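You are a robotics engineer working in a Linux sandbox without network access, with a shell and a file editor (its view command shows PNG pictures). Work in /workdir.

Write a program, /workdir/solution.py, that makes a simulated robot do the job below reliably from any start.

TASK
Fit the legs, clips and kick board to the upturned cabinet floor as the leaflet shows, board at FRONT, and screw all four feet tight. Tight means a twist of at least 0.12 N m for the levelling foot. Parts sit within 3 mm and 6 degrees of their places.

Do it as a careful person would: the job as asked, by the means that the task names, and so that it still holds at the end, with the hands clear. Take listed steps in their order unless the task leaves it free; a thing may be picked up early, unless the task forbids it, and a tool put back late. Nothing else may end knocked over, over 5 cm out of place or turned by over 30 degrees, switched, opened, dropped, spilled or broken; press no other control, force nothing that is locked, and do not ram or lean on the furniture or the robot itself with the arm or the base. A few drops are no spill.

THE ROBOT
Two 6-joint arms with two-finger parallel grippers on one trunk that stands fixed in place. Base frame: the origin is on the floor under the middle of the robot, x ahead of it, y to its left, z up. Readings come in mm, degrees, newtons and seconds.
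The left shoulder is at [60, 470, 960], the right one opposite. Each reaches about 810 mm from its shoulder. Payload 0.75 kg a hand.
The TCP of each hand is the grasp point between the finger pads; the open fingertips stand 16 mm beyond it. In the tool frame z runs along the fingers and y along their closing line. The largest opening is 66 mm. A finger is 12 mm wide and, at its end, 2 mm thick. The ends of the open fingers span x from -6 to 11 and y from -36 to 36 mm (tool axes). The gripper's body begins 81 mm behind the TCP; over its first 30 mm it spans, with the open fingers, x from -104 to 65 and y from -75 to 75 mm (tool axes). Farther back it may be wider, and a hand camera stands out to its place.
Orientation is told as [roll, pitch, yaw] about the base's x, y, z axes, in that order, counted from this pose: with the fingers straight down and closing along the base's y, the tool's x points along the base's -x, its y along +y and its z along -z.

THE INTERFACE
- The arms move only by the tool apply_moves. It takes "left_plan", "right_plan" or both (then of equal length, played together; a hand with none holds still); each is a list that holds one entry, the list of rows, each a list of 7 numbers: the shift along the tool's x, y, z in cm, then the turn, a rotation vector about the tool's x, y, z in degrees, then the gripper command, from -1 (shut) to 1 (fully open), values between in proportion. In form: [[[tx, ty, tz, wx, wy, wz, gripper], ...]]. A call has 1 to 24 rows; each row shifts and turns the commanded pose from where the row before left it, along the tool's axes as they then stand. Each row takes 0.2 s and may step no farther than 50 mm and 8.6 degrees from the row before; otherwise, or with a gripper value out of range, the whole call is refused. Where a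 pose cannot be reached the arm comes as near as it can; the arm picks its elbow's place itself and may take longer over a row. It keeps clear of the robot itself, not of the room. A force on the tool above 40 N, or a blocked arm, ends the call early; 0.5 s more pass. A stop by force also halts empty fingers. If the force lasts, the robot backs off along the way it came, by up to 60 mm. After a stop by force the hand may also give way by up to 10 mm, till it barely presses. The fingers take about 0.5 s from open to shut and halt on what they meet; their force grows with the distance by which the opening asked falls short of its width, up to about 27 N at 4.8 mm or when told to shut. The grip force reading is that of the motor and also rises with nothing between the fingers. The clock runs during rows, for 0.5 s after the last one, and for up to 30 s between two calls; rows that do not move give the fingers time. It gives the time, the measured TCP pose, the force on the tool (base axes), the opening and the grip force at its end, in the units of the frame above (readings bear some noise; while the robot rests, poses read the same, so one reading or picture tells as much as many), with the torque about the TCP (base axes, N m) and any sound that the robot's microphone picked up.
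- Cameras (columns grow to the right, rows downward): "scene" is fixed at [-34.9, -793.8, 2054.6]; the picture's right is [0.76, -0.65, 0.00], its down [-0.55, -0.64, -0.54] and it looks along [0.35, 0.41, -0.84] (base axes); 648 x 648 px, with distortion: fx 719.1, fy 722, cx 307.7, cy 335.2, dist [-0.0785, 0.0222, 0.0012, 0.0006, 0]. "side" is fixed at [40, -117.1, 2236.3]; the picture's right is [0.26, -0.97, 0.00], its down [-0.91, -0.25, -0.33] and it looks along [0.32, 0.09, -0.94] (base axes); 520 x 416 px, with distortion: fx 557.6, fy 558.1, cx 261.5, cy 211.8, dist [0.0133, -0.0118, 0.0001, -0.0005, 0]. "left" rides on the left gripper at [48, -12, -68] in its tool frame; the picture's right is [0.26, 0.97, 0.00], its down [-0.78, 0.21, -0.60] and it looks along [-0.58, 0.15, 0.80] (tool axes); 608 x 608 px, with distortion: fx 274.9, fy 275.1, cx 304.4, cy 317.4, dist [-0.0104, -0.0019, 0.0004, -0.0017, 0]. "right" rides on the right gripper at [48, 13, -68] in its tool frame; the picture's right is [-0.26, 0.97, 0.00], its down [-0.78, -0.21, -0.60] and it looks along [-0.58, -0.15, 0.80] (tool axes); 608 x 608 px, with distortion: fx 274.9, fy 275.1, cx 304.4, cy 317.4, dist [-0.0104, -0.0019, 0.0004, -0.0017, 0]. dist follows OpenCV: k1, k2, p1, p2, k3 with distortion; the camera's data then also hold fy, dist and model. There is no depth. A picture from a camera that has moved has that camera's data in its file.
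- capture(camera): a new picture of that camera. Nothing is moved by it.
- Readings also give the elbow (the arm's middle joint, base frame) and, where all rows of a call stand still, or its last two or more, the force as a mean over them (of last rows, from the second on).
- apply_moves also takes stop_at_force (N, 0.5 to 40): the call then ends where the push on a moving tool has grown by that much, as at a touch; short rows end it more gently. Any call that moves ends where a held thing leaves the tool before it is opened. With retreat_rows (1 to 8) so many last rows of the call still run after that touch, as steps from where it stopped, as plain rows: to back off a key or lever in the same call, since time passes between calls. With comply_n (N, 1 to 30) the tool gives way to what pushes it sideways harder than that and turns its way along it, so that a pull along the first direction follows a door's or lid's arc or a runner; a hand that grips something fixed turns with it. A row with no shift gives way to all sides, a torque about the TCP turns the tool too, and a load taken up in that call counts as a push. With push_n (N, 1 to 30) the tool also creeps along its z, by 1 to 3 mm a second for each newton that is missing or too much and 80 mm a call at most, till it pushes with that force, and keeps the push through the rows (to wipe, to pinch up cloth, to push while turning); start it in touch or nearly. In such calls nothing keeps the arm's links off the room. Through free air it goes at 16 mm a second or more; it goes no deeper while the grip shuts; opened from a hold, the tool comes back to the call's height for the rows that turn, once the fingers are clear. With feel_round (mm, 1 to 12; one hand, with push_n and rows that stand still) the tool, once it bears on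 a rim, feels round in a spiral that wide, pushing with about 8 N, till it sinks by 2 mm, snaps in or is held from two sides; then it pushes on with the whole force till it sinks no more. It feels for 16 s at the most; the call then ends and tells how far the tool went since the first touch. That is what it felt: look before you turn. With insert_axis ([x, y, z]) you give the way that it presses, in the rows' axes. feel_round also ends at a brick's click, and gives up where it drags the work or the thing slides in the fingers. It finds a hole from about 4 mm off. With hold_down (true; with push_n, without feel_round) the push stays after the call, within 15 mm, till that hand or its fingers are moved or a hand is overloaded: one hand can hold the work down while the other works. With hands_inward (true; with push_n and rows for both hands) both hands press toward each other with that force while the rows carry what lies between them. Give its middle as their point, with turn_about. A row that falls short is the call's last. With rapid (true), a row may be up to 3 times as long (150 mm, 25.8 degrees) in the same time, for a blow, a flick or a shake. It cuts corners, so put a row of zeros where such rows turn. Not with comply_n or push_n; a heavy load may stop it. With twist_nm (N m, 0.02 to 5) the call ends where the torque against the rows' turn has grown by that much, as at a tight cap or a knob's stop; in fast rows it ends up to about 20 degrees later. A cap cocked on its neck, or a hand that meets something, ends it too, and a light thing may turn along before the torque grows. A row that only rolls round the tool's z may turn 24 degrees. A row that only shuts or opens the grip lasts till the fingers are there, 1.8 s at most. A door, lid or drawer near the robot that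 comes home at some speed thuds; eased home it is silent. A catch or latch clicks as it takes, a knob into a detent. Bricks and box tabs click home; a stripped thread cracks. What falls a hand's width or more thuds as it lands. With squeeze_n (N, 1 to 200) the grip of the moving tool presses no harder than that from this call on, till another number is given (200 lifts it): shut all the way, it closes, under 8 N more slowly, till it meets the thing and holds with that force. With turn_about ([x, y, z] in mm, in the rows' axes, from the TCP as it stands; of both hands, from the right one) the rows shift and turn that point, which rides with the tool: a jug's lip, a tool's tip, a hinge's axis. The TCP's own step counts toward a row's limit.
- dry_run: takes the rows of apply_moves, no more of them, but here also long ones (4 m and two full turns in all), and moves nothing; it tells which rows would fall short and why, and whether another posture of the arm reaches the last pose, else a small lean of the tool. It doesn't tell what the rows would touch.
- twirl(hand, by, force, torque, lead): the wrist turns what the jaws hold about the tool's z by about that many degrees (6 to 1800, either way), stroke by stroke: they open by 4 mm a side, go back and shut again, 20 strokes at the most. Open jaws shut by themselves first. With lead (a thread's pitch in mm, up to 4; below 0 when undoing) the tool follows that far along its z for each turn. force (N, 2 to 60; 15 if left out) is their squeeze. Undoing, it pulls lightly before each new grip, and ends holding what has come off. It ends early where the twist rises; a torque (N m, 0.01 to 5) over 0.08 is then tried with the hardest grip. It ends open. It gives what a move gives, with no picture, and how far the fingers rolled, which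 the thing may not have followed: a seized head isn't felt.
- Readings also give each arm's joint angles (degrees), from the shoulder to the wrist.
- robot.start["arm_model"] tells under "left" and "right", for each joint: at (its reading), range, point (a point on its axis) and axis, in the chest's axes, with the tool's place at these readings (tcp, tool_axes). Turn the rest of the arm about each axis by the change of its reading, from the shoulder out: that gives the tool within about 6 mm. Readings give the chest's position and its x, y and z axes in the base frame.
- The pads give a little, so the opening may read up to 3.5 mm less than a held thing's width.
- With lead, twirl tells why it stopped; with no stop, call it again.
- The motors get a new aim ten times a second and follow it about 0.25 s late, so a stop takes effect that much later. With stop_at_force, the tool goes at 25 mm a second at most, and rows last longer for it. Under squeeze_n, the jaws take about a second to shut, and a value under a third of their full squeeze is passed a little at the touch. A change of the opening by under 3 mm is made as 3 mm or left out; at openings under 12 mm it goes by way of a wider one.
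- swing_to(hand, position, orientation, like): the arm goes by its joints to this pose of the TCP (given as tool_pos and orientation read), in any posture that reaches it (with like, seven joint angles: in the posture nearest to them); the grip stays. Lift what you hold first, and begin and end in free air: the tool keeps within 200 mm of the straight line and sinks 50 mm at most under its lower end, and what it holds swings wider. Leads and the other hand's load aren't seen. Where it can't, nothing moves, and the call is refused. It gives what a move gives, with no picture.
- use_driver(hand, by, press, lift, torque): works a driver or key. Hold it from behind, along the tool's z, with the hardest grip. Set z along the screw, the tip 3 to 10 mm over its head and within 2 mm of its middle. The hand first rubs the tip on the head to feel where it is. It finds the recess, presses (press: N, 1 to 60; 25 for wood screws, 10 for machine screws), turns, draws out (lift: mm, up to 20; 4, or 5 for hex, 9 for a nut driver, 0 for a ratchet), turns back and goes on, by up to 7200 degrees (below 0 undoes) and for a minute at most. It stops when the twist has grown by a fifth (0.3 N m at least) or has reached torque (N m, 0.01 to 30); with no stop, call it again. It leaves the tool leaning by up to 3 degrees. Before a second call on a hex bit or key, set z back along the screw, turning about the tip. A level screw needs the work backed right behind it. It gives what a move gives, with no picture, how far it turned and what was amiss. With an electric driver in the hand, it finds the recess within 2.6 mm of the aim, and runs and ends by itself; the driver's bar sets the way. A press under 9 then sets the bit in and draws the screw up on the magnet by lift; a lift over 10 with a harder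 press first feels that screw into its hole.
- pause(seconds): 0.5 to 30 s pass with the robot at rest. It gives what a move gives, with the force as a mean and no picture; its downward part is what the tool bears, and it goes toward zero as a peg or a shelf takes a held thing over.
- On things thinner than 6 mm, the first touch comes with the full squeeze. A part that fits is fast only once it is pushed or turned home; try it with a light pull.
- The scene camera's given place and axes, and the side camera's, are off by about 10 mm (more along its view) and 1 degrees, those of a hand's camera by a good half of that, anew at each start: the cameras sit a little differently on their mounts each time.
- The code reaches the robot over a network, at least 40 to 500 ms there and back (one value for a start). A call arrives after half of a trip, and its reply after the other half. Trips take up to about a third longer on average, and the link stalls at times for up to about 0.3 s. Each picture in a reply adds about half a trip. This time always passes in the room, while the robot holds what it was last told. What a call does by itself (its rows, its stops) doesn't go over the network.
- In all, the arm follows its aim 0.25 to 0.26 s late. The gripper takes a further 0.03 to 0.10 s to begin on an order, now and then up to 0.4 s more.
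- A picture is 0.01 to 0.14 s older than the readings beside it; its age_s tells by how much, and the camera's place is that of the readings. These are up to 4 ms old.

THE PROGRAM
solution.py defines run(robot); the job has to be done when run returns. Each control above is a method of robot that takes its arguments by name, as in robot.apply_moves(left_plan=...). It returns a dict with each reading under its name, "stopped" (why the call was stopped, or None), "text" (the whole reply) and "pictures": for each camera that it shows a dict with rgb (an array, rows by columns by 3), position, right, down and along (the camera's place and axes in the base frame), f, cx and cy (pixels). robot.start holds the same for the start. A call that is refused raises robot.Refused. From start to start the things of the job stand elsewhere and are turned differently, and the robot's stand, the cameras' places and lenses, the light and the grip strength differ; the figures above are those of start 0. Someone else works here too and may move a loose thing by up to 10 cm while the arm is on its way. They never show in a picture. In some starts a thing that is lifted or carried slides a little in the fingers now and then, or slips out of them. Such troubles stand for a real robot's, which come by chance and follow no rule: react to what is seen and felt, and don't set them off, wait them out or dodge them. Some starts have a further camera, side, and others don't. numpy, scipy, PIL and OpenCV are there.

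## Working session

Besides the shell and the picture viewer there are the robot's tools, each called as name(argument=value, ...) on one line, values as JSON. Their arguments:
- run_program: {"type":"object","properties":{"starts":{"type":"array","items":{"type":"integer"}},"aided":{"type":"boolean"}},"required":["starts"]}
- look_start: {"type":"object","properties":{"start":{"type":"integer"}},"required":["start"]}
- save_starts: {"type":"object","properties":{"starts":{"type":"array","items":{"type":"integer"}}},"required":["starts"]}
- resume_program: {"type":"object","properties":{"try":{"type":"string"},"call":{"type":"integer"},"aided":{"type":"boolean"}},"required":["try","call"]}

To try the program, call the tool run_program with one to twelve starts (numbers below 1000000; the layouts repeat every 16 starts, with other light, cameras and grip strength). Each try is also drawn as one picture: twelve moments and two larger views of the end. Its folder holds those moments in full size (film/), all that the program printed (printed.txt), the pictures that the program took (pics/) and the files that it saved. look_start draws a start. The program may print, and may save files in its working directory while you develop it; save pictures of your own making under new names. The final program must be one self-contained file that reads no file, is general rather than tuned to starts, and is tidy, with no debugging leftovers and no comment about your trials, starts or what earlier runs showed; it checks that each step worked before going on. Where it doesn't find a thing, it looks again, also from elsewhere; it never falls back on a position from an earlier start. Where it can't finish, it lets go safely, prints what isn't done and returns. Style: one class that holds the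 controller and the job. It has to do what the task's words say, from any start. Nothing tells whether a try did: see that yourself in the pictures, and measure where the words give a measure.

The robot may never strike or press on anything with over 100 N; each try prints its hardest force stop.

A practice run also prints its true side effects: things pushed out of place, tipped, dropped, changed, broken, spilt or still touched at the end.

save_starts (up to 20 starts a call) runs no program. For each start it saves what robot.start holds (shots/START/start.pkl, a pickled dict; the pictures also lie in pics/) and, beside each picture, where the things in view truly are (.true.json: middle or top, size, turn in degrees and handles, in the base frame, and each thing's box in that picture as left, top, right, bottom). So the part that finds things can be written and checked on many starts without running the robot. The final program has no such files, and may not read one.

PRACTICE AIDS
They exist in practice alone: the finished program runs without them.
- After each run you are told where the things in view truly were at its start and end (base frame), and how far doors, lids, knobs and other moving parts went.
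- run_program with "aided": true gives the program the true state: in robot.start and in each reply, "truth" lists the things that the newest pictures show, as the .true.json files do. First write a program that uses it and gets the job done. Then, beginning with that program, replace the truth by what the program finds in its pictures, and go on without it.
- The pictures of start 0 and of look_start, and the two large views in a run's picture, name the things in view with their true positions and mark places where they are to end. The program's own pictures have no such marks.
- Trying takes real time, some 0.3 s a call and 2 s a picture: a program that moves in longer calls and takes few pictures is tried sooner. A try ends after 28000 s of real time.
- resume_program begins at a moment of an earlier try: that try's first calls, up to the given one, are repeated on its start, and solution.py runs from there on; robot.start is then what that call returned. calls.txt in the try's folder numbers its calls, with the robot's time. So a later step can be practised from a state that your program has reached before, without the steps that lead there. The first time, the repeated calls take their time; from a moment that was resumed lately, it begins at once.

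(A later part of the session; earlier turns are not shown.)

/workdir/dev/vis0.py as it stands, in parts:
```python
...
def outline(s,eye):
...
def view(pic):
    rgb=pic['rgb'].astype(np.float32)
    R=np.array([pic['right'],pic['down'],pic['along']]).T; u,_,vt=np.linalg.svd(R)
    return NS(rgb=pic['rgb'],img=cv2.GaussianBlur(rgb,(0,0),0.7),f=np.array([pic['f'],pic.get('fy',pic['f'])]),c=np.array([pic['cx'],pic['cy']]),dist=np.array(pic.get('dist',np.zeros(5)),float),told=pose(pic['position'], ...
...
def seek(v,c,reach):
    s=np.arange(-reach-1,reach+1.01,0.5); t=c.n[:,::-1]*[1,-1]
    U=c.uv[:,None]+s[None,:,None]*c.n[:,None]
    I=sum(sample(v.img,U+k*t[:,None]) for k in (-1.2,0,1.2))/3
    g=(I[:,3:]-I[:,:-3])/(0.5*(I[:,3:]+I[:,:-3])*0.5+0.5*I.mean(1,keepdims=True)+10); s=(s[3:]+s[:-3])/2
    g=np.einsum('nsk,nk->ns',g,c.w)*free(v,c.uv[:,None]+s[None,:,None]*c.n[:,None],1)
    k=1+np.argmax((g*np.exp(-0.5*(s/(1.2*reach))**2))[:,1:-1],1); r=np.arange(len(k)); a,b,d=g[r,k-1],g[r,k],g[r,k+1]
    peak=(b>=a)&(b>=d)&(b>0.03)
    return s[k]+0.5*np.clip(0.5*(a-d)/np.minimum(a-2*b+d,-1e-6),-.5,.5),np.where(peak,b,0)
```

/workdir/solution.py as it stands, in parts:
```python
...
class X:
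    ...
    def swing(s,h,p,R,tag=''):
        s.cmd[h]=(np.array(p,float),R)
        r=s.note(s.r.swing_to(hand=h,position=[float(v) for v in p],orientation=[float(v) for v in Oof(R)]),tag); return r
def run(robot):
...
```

View /workdir/v/a.png

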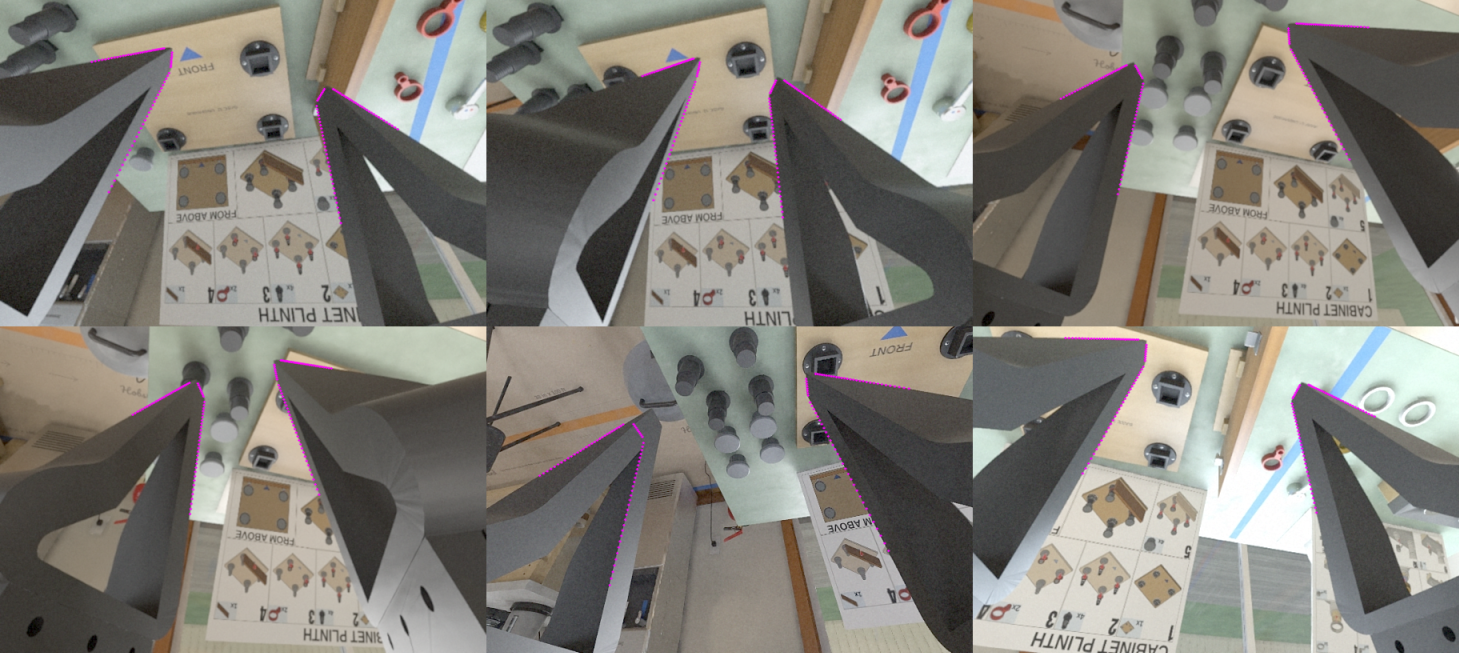

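```bash
cd /workdir
mkdir -p src; cat > src/10_geometry.py <<'E'
"""Fits legs, clips, kick board and levelling feet to an upturned cabinet floor.

The hand cameras match outlines of the parts to their pictures. One Kalman filter holds the
poses of all parts together with the errors of both arms, so every move is aimed by what was
last seen. Lengths are in mm and angles in degrees; a pose is a 4 x 4 matrix.
"""
from types import SimpleNamespace as Record

import cv2
import numpy as np
from scipy.spatial.transform import Rotation


# ---------------------------------------------------------------- poses

def pose(position=(0, 0, 0), axes=None):
    T = np.eye(4)
    T[:3, 3] = position
    if axes is not None:
        T[:3, :3] = axes
    return T


def inv(T):
    return pose(-T[:3, :3].T @ T[:3, 3], T[:3, :3].T)


def apply(T, points):
    return np.asarray(points, float) @ T[:3, :3].T + T[:3, 3]


def twist(v):
    """The pose for a shift and a rotation vector."""
    return pose(v[:3], Rotation.from_rotvec(v[3:], degrees=True).as_matrix())


def untwist(T):
    return np.r_[T[:3, 3], Rotation.from_matrix(T[:3, :3]).as_rotvec(degrees=True)]


def unit(v):
    return v / (np.linalg.norm(v, axis=-1, keepdims=True) + 1e-12)


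def rot_y(angle):
    c, s = np.cos(np.radians(angle)), np.sin(np.radians(angle))
    return np.array([[c, 0, s], [0, 1, 0], [-s, 0, c]])


def rot_z(angle):
    c, s = np.cos(np.radians(angle)), np.sin(np.radians(angle))
    return np.array([[c, -s, 0], [s, c, 0], [0, 0, 1]])


def upright(position, yaw=0.0):
    return pose(position, rot_z(yaw))


def raised(T, height):
    return pose((0, 0, height)) @ T


def yaw_of(T):
    return np.degrees(np.arctan2(T[1, 0] - T[0, 1], T[0, 0] + T[1, 1]))


def lean_of(T):
    return np.degrees(np.arccos(np.clip(T[2, 2], -1, 1)))


def wrapped(angle, period=360.0):
    return (angle + period / 2) % period - period / 2


def between(A, B, share):
    step = untwist(inv(A) @ B)
    return A @ twist(step * share)


FINGERS_DOWN = np.diag([-1.0, 1.0, -1.0])


def hand_pose(position, heading, tilt):
    """Fingers that point down, tilted forward toward the heading, and close on a level line."""
    return pose(position, rot_z(heading) @ rot_y(-tilt) @ FINGERS_DOWN)


# ---------------------------------------------------------------- arm kinematics
# Joints: base, shoulder, elbow, forearm roll, wrist pitch, wrist roll.

UPPER_ARM, ELBOW_OFFSET, FOREARM, HAND = 305.85, 11.227, 300.0, 199.7
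REACH = 592.0
JOINT_LOW = np.array([-120, -60, 0, -150, 8, -168])
JOINT_HIGH = np.array([120, 66, 165, 150, 120, 168])


def links(shoulder, q):
    """The tool's pose, and a point and the axis of each joint."""
    upper = rot_z(q[0]) @ rot_y(q[1])
    fore = upper @ rot_y(q[2])
    rolled = fore @ rot_z(q[3])
    tool = rolled @ rot_y(q[4]) @ rot_z(q[5])
    elbow = shoulder + UPPER_ARM * (upper @ rot_y(ELBOW_OFFSET))[:, 2]
    wrist = elbow + FOREARM * fore[:, 2]
    points = np.array([shoulder, shoulder, elbow, wrist, wrist, wrist])
    axes = np.array([(0, 0, 1), upper[:, 1], upper[:, 1], fore[:, 2], rolled[:, 1], tool[:, 2]])
    return pose(wrist + HAND * tool[:, 2], tool), points, axes


def forward(shoulder, q):
    return links(shoulder, q)[0]


def stretch(shoulder, T):
    return np.linalg.norm(T[:3, 3] - HAND * T[:3, 2] - shoulder)


def inverse(shoulder, T, limit=605.0):
    """Joint angles for a tool pose; beyond the limit the wrist is drawn toward the shoulder."""
    wrist = T[:3, 3] - HAND * T[:3, 2] - shoulder
    span = min(np.linalg.norm(wrist), limit)
    bend = np.arccos((span ** 2 - UPPER_ARM ** 2 - FOREARM ** 2) / (2 * UPPER_ARM * FOREARM))
    lean = (np.arctan2(np.hypot(wrist[0], wrist[1]), wrist[2])
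            - np.arctan2(FOREARM * np.sin(bend), UPPER_ARM + FOREARM * np.cos(bend)))
    q = np.degrees([np.arctan2(wrist[1], wrist[0]), lean, bend]) + (0, -ELBOW_OFFSET, ELBOW_OFFSET)
    M = (rot_z(q[0]) @ rot_y(q[1] + q[2])).T @ T[:3, :3]
    return np.r_[q, np.degrees([np.arctan2(M[1, 2], M[0, 2]), np.arccos(np.clip(M[2, 2], -1, 1)),
                                np.arctan2(M[2, 1], -M[2, 0])])]


def levers(shoulder, q, behind=0.0):
    """Torque on each joint (N m) of 1 N that pulls down at a point behind the TCP."""
    T, points, axes = links(shoulder, q)
    at = T[:3, 3] - behind * T[:3, 2]
    return (np.cross(at - points, (0, 0, -1)) * axes).sum(1) / 1000


E
cat > src/20_shapes.py <<'E'
# ---------------------------------------------------------------- shapes of the parts

COLOURS = dict(black=(40, 40, 42), rim=(90, 90, 92), panel=(170, 135, 90), table=(130, 155, 130),
               oak=(130, 80, 35), grey=(105, 105, 110), red=(170, 50, 45), steel=(130, 130, 130),
               blue=(50, 90, 170), other=(140, 140, 130))
MATERIALS = list(COLOURS)


def contrast(a, b):
    """Weights of red, green and blue that answer to a step from material a to material b."""
    step = np.log(COLOURS[b]) - np.log(COLOURS[a])
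    light, hue = step.mean(), step - step.mean()
    if 'black' in (a, b):
        return np.zeros(3) if a == b or 'rim' in (a, b) else np.sign(light) / 4 + 2 * hue
    return np.zeros(3) if np.linalg.norm(hue) < 0.12 else 1.5 * unit(hue) + 0.1 * light


CONTRAST = np.array([[contrast(a, b) for b in MATERIALS] for a in MATERIALS])


def box(material, x0, x1, y0, y1, z0, z1):
    return Record(form='box', material=MATERIALS.index(material),
                  low=np.array([x0, y0, z0], float), high=np.array([x1, y1, z1], float))


def cylinder(material, x, y, radius, z0, z1, bore=0.0):
    return Record(form='cylinder', material=MATERIALS.index(material),
                  centre=np.array([x, y], float), radius=radius, z0=z0, z1=z1, bore=bore)


def decal(material, corners, z):
    return Record(form='decal', material=MATERIALS.index(material),
                  corners=np.array(corners, float), z=z)


# The panel's x points away from FRONT and its y to the left; z counts from the table.
TABLE_Z = 750.0
PANEL_TOP, SOCKET_FLOOR, SOCKET_TOP, CLIP_SEAT = 18.0, 22.0, 38.0, 42.0
SOCKETS = {('front', 'left'): (-58.0, 105.0), ('front', 'right'): (-58.0, -105.0),
           ('rear', 'left'): (88.0, 105.0), ('rear', 'right'): (88.0, -105.0)}
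LEG_HEIGHT, FOOT_HEIGHT, BOARD_HEIGHT, REST_HEIGHT = 86.0, 36.0, 92.0, 8.0
EYE, PIN = 36.0, 10.0

SHAPES = {
    'table': [box('table', -2000, 2000, -2000, 2000, -40, 0)],
    'panel': [box('panel', -130, 130, -145, 145, 0, PANEL_TOP),
              decal('blue', [(-100, 0), (-78.3, -19.7), (-78.3, 19.7)], PANEL_TOP + 0.1)]
    + [solid for x, y in SOCKETS.values() for solid in (
        cylinder('black', x, y, 30.6, PANEL_TOP, SOCKET_FLOOR),
        box('black', x - 17, x + 17, y - 17, y + 17, SOCKET_FLOOR, SOCKET_TOP - 0.1),
        decal('rim', [(x - 17, y - 17), (x + 17, y - 17), (x + 17, y + 17), (x - 17, y + 17)],
              SOCKET_TOP))],
    'leg': [box('black', -11.8, 11.8, -11.8, 11.8, 0, 16), cylinder('black', 0, 0, 21.8, 16, 20),
            cylinder('black', 0, 0, 15.7, 20, 60), cylinder('black', 0, 0, 12.5, 60, LEG_HEIGHT)],
    'clip': [cylinder('red', 0, 0, 20, 0, 14, 16.8), cylinder('red', -EYE, 0, 7.4, 0, 14, 3.5),
             box('red', -29.5, -18, -5.9, 5.9, 0, 14)],
    'foot': [cylinder('grey', 0, 0, 18.3, 0, 28), cylinder('grey', 0, 0, 25.7, 28, 34.5),
             cylinder('grey', 0, 0, 24.3, 34.5, FOOT_HEIGHT)],
    'board': [box('oak', -15.3, 0, -145, 145, 0, BOARD_HEIGHT)]
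    + [solid for y in (-105, 105) for solid in (
        box('steel', 0, 1.5, y - 11.3, y + 11.3, 45.6, 64.5),
        box('steel', 0, 13.9, y - 8, y + 8, 38.2, 46.5),
        cylinder('steel', PIN, y, 2.9, 28, 38.2))],
    'rest': [box('panel', -39.5, 24.5, -75, 75, 0, REST_HEIGHT)]
    + [box('panel', x, x + 9, y - 13, y + 13, REST_HEIGHT, 26)
       for x in (-25.5, 1.5) for y in (-48, 48)],
}


def hit(solid, origin, rays):
    """How far along each ray it meets the solid."""
    with np.errstate(divide='ignore', invalid='ignore'):
        if solid.form == 'decal':
            t = (solid.z - origin[2]) / rays[:, 2]
            p = origin[:2] + t[:, None] * rays[:, :2]
            inside = t > 0
            for a, b in zip(solid.corners, np.roll(solid.corners, -1, 0)):
                inside &= (b[0] - a[0]) * (p[:, 1] - a[1]) > (b[1] - a[1]) * (p[:, 0] - a[0])
            return np.where(inside, t, np.inf)
        if solid.form == 'box':
            a, b = (solid.low - origin) / rays, (solid.high - origin) / rays
            enter, leave = np.minimum(a, b).max(1), np.maximum(a, b).min(1)
        else:
            offset = origin[:2] - solid.centre
            square, middle = (rays[:, :2] ** 2).sum(1), -rays[:, :2] @ offset

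            def crossings(radius):
                half = np.sqrt(middle ** 2 - square * (offset @ offset - radius ** 2))
                return (middle - half) / square, (middle + half) / square

            a, b = (solid.z0 - origin[2]) / rays[:, 2], (solid.z1 - origin[2]) / rays[:, 2]
            near, far = crossings(solid.radius)
            enter, leave = np.maximum(near, np.minimum(a, b)), np.minimum(far, np.maximum(a, b))
            if solid.bore:
                near, far = crossings(solid.bore)
                enter = np.where((near < enter) & (enter < far), far, enter)
        return np.where((enter < leave) & (enter > 0), enter, np.inf)


def edges(solid, eye):
    """Points along the solid's edges and outline as seen from the eye, with their directions."""
    lines, points, directions = [], [], []
    if solid.form == 'box':
        for k in range(3):
            for first in (solid.low, solid.high):
                for second in (solid.low, solid.high):
                    a = solid.low.copy()
                    a[(k + 1) % 3], a[(k + 2) % 3] = first[(k + 1) % 3], second[(k + 2) % 3]
                    lines.append((a, a + np.eye(3)[k] * (solid.high - solid.low)))
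    elif solid.form == 'decal':
        corners = np.c_[solid.corners, np.full(len(solid.corners), solid.z)]
        lines = list(zip(corners, np.roll(corners, -1, 0)))
    else:
        for radius in filter(None, (solid.radius, solid.bore)):
            a = np.linspace(0, 2 * np.pi, int(10 + 2 * radius), endpoint=False)
            for z in (solid.z0, solid.z1):
                points.append(np.c_[solid.centre + radius * np.c_[np.cos(a), np.sin(a)], z + 0 * a])
                directions.append(np.c_[-np.sin(a), np.cos(a), 0 * a])
        to_eye = eye[:2] - solid.centre
        half = np.arccos(min(1.0, solid.radius / (np.linalg.norm(to_eye) + 1e-9)))
        for a in np.arctan2(to_eye[1], to_eye[0]) + np.array([half, -half]):
            x, y = solid.centre + solid.radius * np.array([np.cos(a), np.sin(a)])
            lines.append((np.array([x, y, solid.z0]), np.array([x, y, solid.z1])))
    for a, b in lines:
        length = np.linalg.norm(b - a)
        n = int(np.clip(length / 2, 1, 24 + length / 12))
        points.append(a + (b - a) * ((np.arange(n) + 0.5) / n)[:, None])
        directions.append(np.tile((b - a) / length, (n, 1)))
    return np.vstack(points), np.vstack(directions)


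def distance(solid, points):
    """Signed distance of points from a box or a cylinder."""
    if solid.form == 'box':
        out = np.maximum(solid.low - points, points - solid.high)
    else:
        out = np.c_[np.linalg.norm(points[:, :2] - solid.centre, axis=1) - solid.radius,
                    np.maximum(solid.z0 - points[:, 2], points[:, 2] - solid.z1)]
    return np.linalg.norm(np.maximum(out, 0), axis=1) + np.minimum(out.max(1), 0)


HULLS = {kind: np.vstack([edges(s, np.array([999.0, 0, 0]))[0][::5] for s in shape])
         for kind, shape in SHAPES.items()}

# A finger seen from its tip: the corners there, and how its far inner edge and its near outer
# edge run back toward the palm (for the finger at +y, less half the opening).
TIP_FAR, TIP_NEAR = np.array([-0.5, 0, 16]), np.array([9.2, 2.1, 16])
EDGE_FAR, EDGE_NEAR = np.array([-0.359, 0.098, -1]), np.array([0.203, 0.426, -1])
FULL_OPENING = 66.0


def finger_edges(opening):
    """Points on the outline of both fingers, their directions and the way into the finger."""
    runs = ((TIP_FAR, EDGE_FAR, 45, 30, (3, 1, -2)), (TIP_NEAR, EDGE_NEAR, 28, 30, (-3, 0, -1)),
            (TIP_FAR, np.array([1.0, 0, 0]), 8.2, 8, (0, 0.3, -3)))
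    rows = [np.array([start + (0, opening / 2, 0) + t * way, unit(way), inward]) * (1, side, 1)
            for side in (1, -1) for start, way, length, n, inward in runs
            for t in np.linspace(1.5, length, n)]
    return np.transpose(rows, (1, 0, 2))


def finger_points(opening):
    back = np.array([0, 6, 12, 20, 30, 42, 55, 70, 85])
    far, near = np.maximum(-0.5 - 0.36 * back, -24), np.minimum(9.2 + 0.2 * back, 24)
    inner, outer = opening / 2 + 0 * back, opening / 2 + np.minimum(2.5 + 0.5 * back, 40)
    return np.vstack([np.c_[x, side * y, 16 - back] for side in (1, -1)
                      for x in (far, (far + near) / 2, near) for y in (inner, outer)])


def body_points(camera):
    """Points on the gripper's body, on the camera that stands out from it and on the wrist."""
    def block(xs, ys, zs):
        return np.array(np.meshgrid(xs, ys, zs), float).reshape(3, -1).T
    return np.vstack([block((-32, 0, 32), np.linspace(-75, 75, 11), (-81, -96, -111)),
                      block((-104, -80, -56), (-25, 0, 25), (-81, -105, -130)),
                      block((-40, 0, 40), (-40, -14, 14, 40), (-135, -160, -185, -210, -235)),
                      apply(camera, block((-12, 0, 12), (-12, 0, 12), (0, -12, -24)))])


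E
cat > src/30_pictures.py <<'E'
# ---------------------------------------------------------------- pictures

def read_picture(picture):
    u, _, vt = np.linalg.svd(np.array([picture['right'], picture['down'], picture['along']]).T)
    rgb = np.asarray(picture['rgb'], np.float32)
    return Record(image=cv2.GaussianBlur(rgb, (0, 0), 0.7), slopes={},
                  focal=np.array([picture['f'], picture.get('fy', picture['f'])]),
                  centre=np.array([picture['cx'], picture['cy']]),
                  dist=np.array(picture.get('dist', np.zeros(5)), float),
                  told=pose(picture['position'], u @ vt), hidden=np.zeros(rgb.shape[:2], np.uint8))


def project(view, points):
    """Pixels of points that are given in the camera's frame."""
    depth = np.maximum(points[..., 2], 1e-3)
    x, y = np.clip(points[..., 0] / depth, -3, 3), np.clip(points[..., 1] / depth, -3, 3)
    k1, k2, p1, p2, k3 = view.dist
    r = np.minimum(x * x + y * y, 3)
    gain = 1 + r * (k1 + r * (k2 + r * k3))
    return np.stack([x * gain + 2 * p1 * x * y + p2 * (r + 2 * x * x),
                     y * gain + 2 * p2 * x * y + p1 * (r + 2 * y * y)], -1) * view.focal + view.centre


def rays_of(view, pixels):
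    rays = np.concatenate([(pixels - view.centre) / view.focal, np.ones_like(pixels[..., :1])], -1)
    for _ in range(3):
        rays[..., :2] += (pixels - project(view, rays)) / view.focal
    return rays


def sample(image, pixels):
    flat = pixels.reshape(-1, 2).astype(np.float32)
    grid = np.resize(flat, (len(flat) // 1024 + 1, 1024, 2))
    out = cv2.remap(image, grid, None, cv2.INTER_LINEAR, borderMode=cv2.BORDER_REPLICATE)
    return out.reshape(-1, *image.shape[2:])[:len(flat)].reshape(pixels.shape[:-1] + image.shape[2:])


def in_sight(view, pixels, margin=3):
    rows, columns = view.hidden.shape
    u, v = np.round(pixels[..., 0]).astype(int), np.round(pixels[..., 1]).astype(int)
    return ((u >= margin) & (u < columns - margin) & (v >= margin) & (v < rows - margin)
            & (view.hidden[np.clip(v, 0, rows - 1), np.clip(u, 0, columns - 1)] == 0))


def hide_fingers(view, mount, opening):
    for side in (1, -1):
        far, near, far_back, near_back = project(view, apply(inv(mount), (np.array(
            [TIP_FAR, TIP_NEAR, TIP_FAR + 30 * EDGE_FAR, TIP_NEAR + 30 * EDGE_NEAR + (1.5, 1, 0)])
            + (0, opening / 2, 0)) * (1, side, 1)))
        wedge = [far, near, near + 2000 * unit(near_back - near), far + 2000 * unit(far_back - far)]
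        cv2.fillPoly(view.hidden, [np.round(wedge).astype(np.int32)], 1)
    view.hidden = cv2.dilate(view.hidden, np.ones((9, 9), np.uint8))


def cast(scene, rays):
    """Depth, material and index of what each ray meets; a scene lists (kind, pose in camera)."""
    depth = np.full(len(rays), np.inf)
    material, index = np.full(len(rays), MATERIALS.index('other')), np.full(len(rays), -1)
    for i, (kind, T) in enumerate(scene):
        origin, turned = inv(T)[:3, 3], rays @ T[:3, :3]
        for solid in SHAPES[kind]:
            t = hit(solid, origin, turned)
            nearer = t < depth
            depth[nearer], material[nearer], index[nearer] = t[nearer], solid.material, i
    return depth, material, index


def normals_of(view, T, points, directions):
    pixels = project(view, apply(T, points))
    along = unit(project(view, apply(T, points + 0.1 * directions)) - pixels)
    return pixels, np.c_[-along[:, 1], along[:, 0]]


def contour(view, scene, i):
    """The visible edges of the scene's i-th thing at which one material meets another."""
    kind, T = scene[i]
    parts = [edges(solid, inv(T)[:3, 3]) for solid in SHAPES[kind]]
    points, directions = (np.vstack(column) for column in zip(*parts))
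    own = np.concatenate([np.full(len(p), s.material) for (p, _), s in zip(parts, SHAPES[kind])])
    pixels, normals = normals_of(view, T, points, directions)
    depth = apply(T, points)[:, 2]
    keep = (depth > 15) & in_sight(view, pixels)
    points, pixels, normals, depth, own = (a[keep] for a in (points, pixels, normals, depth, own))
    beside = np.vstack([pixels + step * normals for step in (-0.05, 0.05, -1.5, 1.5)])
    reach, material, index = (a.reshape(4, -1) for a in cast(scene, rays_of(view, beside)))
    mine = (index[:2] == i) & (material[:2] == own) & (np.abs(reach[:2] - depth) < 3)
    weights = CONTRAST[material[0], material[1]]
    keep = (mine.any(0) & (reach[:2].min(0) > depth - 3) & (material[:2] == material[2:]).all(0)
            & weights.any(1))
    return Record(points=points[keep], normals=normals[keep], weights=weights[keep])


def seek(view, pixels, normals, weights, reach):
    """Offset of the best fitting edge along each normal, and its strength (0 where none is)."""
    steps = np.arange(-reach - 1, reach + 1.01, 0.5)
    line = pixels[:, None] + steps[:, None] * normals[:, None]
    along = (normals[:, ::-1] * (1, -1))[:, None]
    colour = sum(sample(view.image, line + k * along) for k in (-1.2, 0, 1.2)) / 3
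    level = (colour[:, 3:] + colour[:, :-3]) / 4 + colour.mean(1, keepdims=True) / 2 + 10
    slope = np.einsum('nsk,nk->ns', (colour[:, 3:] - colour[:, :-3]) / level, weights)
    slope *= in_sight(view, (line[:, 3:] + line[:, :-3]) / 2, 1)
    steps = (steps[3:] + steps[:-3]) / 2
    k = 1 + np.argmax((slope * np.exp(-0.5 * (steps / (1.2 * reach)) ** 2))[:, 1:-1], 1)
    before, peak, after = (slope[np.arange(len(k)), k + j] for j in (-1, 0, 1))
    shift = np.clip(0.5 * (before - after) / np.minimum(before - 2 * peak + after, -1e-6), -0.5, 0.5)
    return steps[k] + 0.5 * shift, np.where((peak >= before) & (peak >= after) & (peak > 0.03), peak, 0)


def edge_support(view, points, normals, weights, blur):
    """For each of many placings of a contour's points: how well the picture's edges match it."""
    if blur not in view.slopes:
        smooth = np.log(cv2.GaussianBlur(view.image, (0, 0), blur) + 10)
        view.slopes[blur] = [cv2.Sobel(smooth, cv2.CV_32F, *d) * (blur / 8) for d in ((1, 0), (0, 1))]
    pixels = project(view, points)
    gx, gy = ((sample(g, pixels) * weights).sum(-1) for g in view.slopes[blur])
    across = gx * normals[:, 0] + gy * normals[:, 1]
    match = across * np.abs(across) / (gx * gx + gy * gy + 0.035 ** 2)
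    return (match * in_sight(view, pixels)).mean(-1)


def thinned(outline, count):
    pick = np.linspace(0, len(outline.points) - 1, min(count, len(outline.points))).astype(int)
    return outline.points[pick], outline.normals[pick], outline.weights[pick]


def align(view, T, outline, spread, blurs=(4, 4, 3, 3, 2, 2, 1.5, 1.5)):
    """Random search for the twist after pose T, of about that covariance, that fits the picture."""
    points, normals, weights = thinned(outline, 160)
    rng = np.random.default_rng(0)
    mean = best = np.zeros(6)
    for blur in blurs:
        tries = np.vstack([best, rng.multivariate_normal(mean, spread, 400, check_valid='ignore')])
        turns = Rotation.from_rotvec(tries[:, 3:], degrees=True).as_matrix()
        moved = apply(T, points @ turns.transpose(0, 2, 1) + tries[:, None, :3])
        elite = tries[np.argsort(-edge_support(view, moved, normals, weights, blur))[:20]]
        best, mean, spread = elite[0], elite.mean(0), 0.2 * spread + 0.8 * np.cov(elite.T)
    return best


def edge_rows(view, T, outline, reach):
    """Misses (pixels) of a contour at pose T, their weights, and their change with each point."""
    points = apply(T, outline.points)
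    pixels = project(view, points)
    offset, strength = seek(view, pixels, outline.normals, outline.weights, reach)
    slope = np.stack([((project(view, points + 0.01 * e) - pixels) * outline.normals).sum(1) / 0.01
                      for e in np.eye(3)], 1)
    weight = np.minimum(strength / 0.15, 1) / (1 + (offset / (0.3 * reach)) ** 2)
    return Record(miss=-offset, weight=weight, points=points, slope=slope,
                  share=np.mean((strength > 0.05) & (np.abs(offset) < 1.2)))


def twist_rows(rows, frame):
    """Change of the misses with a twist of a frame (its pose in the camera) that carries them."""
    slope = rows.slope @ frame[:3, :3]
    return np.c_[slope, np.radians(np.cross(apply(inv(frame), rows.points), slope))]


def calibrate_mount(views, told_mount):
    """The hand camera's true pose on the tool, from its views of the fingers, and how well it fits."""
    def colourfulness(view):
        smooth = cv2.GaussianBlur(view.image, (0, 0), 2)
        corners = np.r_[smooth[-170:-110, :25], smooth[-170:-110, -25:]].reshape(-1, 3)
        balanced = smooth / unit(np.median(corners, 0) + 1)
        return balanced.std(2) / (balanced.mean(2) + 50)

    shifts = np.mgrid[-14:14.1:1.0, -14:14.1:1.0, -26:26.1:2.0].reshape(3, -1).T
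    score = np.zeros(len(shifts))
    outlines = {}
    for opening in {round(view.opening) for view in views}:
        points, directions, inward = finger_edges(opening)
        pixels, normals = normals_of(views[0], inv(told_mount), points, directions)
        into = project(views[0], apply(inv(told_mount), points + 0.1 * inward)) - pixels
        normals *= -np.sign((into * normals).sum(1))[:, None]
        outlines[opening] = Record(points=points, normals=normals, weights=np.full(points.shape, 1 / 3))
        colour = np.mean([np.minimum(colourfulness(v), 0.06) for v in views
                          if round(v.opening) == opening], 0).astype(np.float32)
        pixels = project(views[0], apply(inv(told_mount), points[::3]) - shifts[:, None])
        score += sum(np.sign(k) * sample(colour, pixels + k * normals[::3]).mean(1) for k in (-7, -3, 3, 7))
    error = np.r_[shifts[np.argmax(score)], 0, 0, 0]
    prior = 1 / np.array([5, 5, 10, 0.3, 0.3, 0.3]) ** 2
    for reach in (5, 4, 3, 3, 2, 2):
        found = [edge_rows(v, inv(told_mount @ twist(error)), outlines[round(v.opening)], reach)
                 for v in views]
        J = -np.vstack([twist_rows(rows, np.eye(4)) for rows in found])
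        weight = np.concatenate([rows.weight for rows in found]) / len(views)
        miss = np.concatenate([rows.miss for rows in found])
        error -= np.linalg.solve(J.T @ (J * weight[:, None]) + np.diag(prior),
                                 J.T @ (weight * miss) + prior * error)
    return told_mount @ twist(error), np.mean([rows.share for rows in found])


E
```

```text
(no output)
```

```bash
cd /workdir && ls -la . src dev runs
```

```text
.:
total 427136
drwxr-xr-x  9 agent agent      4096 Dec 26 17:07 .
drwxr-xr-x 22 root  root       4096 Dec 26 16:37 ..
-rw-r--r--  1 agent agent       836 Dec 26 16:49 an1.py
-rw-r--r--  1 agent agent       716 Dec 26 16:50 an2.py
-rw-r--r--  1 agent agent 197494733 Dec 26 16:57 ba.pkl
-rw-r--r--  1 agent agent 197493058 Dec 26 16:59 ba2.pkl
drwxr-xr-x  2 agent agent      4096 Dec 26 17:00 dev
-rw-r--r--  1 agent agent  42323693 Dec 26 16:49 geo.pkl
-rw-r--r--  1 agent agent      1806 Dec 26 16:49 mont.py
drwxr-xr-x  2 agent agent      4096 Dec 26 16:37 pics
drwxr-xr-x  6 agent agent      4096 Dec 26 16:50 runs
drwxr-xr-x 18 agent agent      4096 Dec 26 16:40 shots
-rw-r--r--  1 agent agent      4578 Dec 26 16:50 solution.py
drwxr-xr-x  2 agent agent      4096 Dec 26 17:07 src
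drwxr-xr-x  3 agent agent      4096 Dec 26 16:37 start0
-rw-r--r--  1 agent agent       777 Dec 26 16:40 summ.py
drwxr-xr-x  2 agent agent      4096 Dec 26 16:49 v

dev:
total 64
drwxr-xr-x 2 agent agent 4096 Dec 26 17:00 .
drwxr-xr-x 9 agent agent 4096 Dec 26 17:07 ..
-rw-r--r-- 1 agent agent 2202 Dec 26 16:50 base.py
-rw-r--r-- 1 agent agent 1293 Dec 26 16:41 e1.py
-rw-r--r-- 1 agent agent 1854 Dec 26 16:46 e2.py
-rw-r--r-- 1 agent agent  634 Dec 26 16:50 e3.py
-rw-r--r-- 1 agent agent 1369 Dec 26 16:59 err1.py
-rw-r--r-- 1 agent agent 3562 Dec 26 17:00 fing.py
-rw-r--r-- 1 agent agent 2880 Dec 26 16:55 geo1.py
-rw-r--r-- 1 agent agent 4125 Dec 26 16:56 geo2.py
-rw-r--r-- 1 agent agent 1413 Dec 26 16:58 geo3.py
-rw-r--r-- 1 agent agent  390 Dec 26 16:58 geo4.py
-rw-r--r-- 1 agent agent 1860 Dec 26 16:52 kin.py
-rw-r--r-- 1 agent agent 6667 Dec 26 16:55 vis0.py

runs:
total 24
drwxr-xr-x 6 agent agent 4096 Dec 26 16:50 .
drwxr-xr-x 9 agent agent 4096 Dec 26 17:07 ..
drwxr-xr-x 4 agent agent 4096 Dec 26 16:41 002_start0
drwxr-xr-x 4 agent agent 4096 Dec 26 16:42 003_start0
drwxr-xr-x 4 agent agent 4096 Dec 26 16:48 004_start0
drwxr-xr-x 4 agent agent 4096 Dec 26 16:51 005_start0

src:
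total 40
drwxr-xr-x 2 agent agent  4096 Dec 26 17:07 .
drwxr-xr-x 9 agent agent  4096 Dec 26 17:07 ..
-rw-r--r-- 1 agent agent  4349 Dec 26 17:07 10_geometry.py
-rw-r--r-- 1 agent agent  9142 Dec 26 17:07 20_shapes.py
-rw-r--r-- 1 agent agent 10305 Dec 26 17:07 30_pictures.py
```

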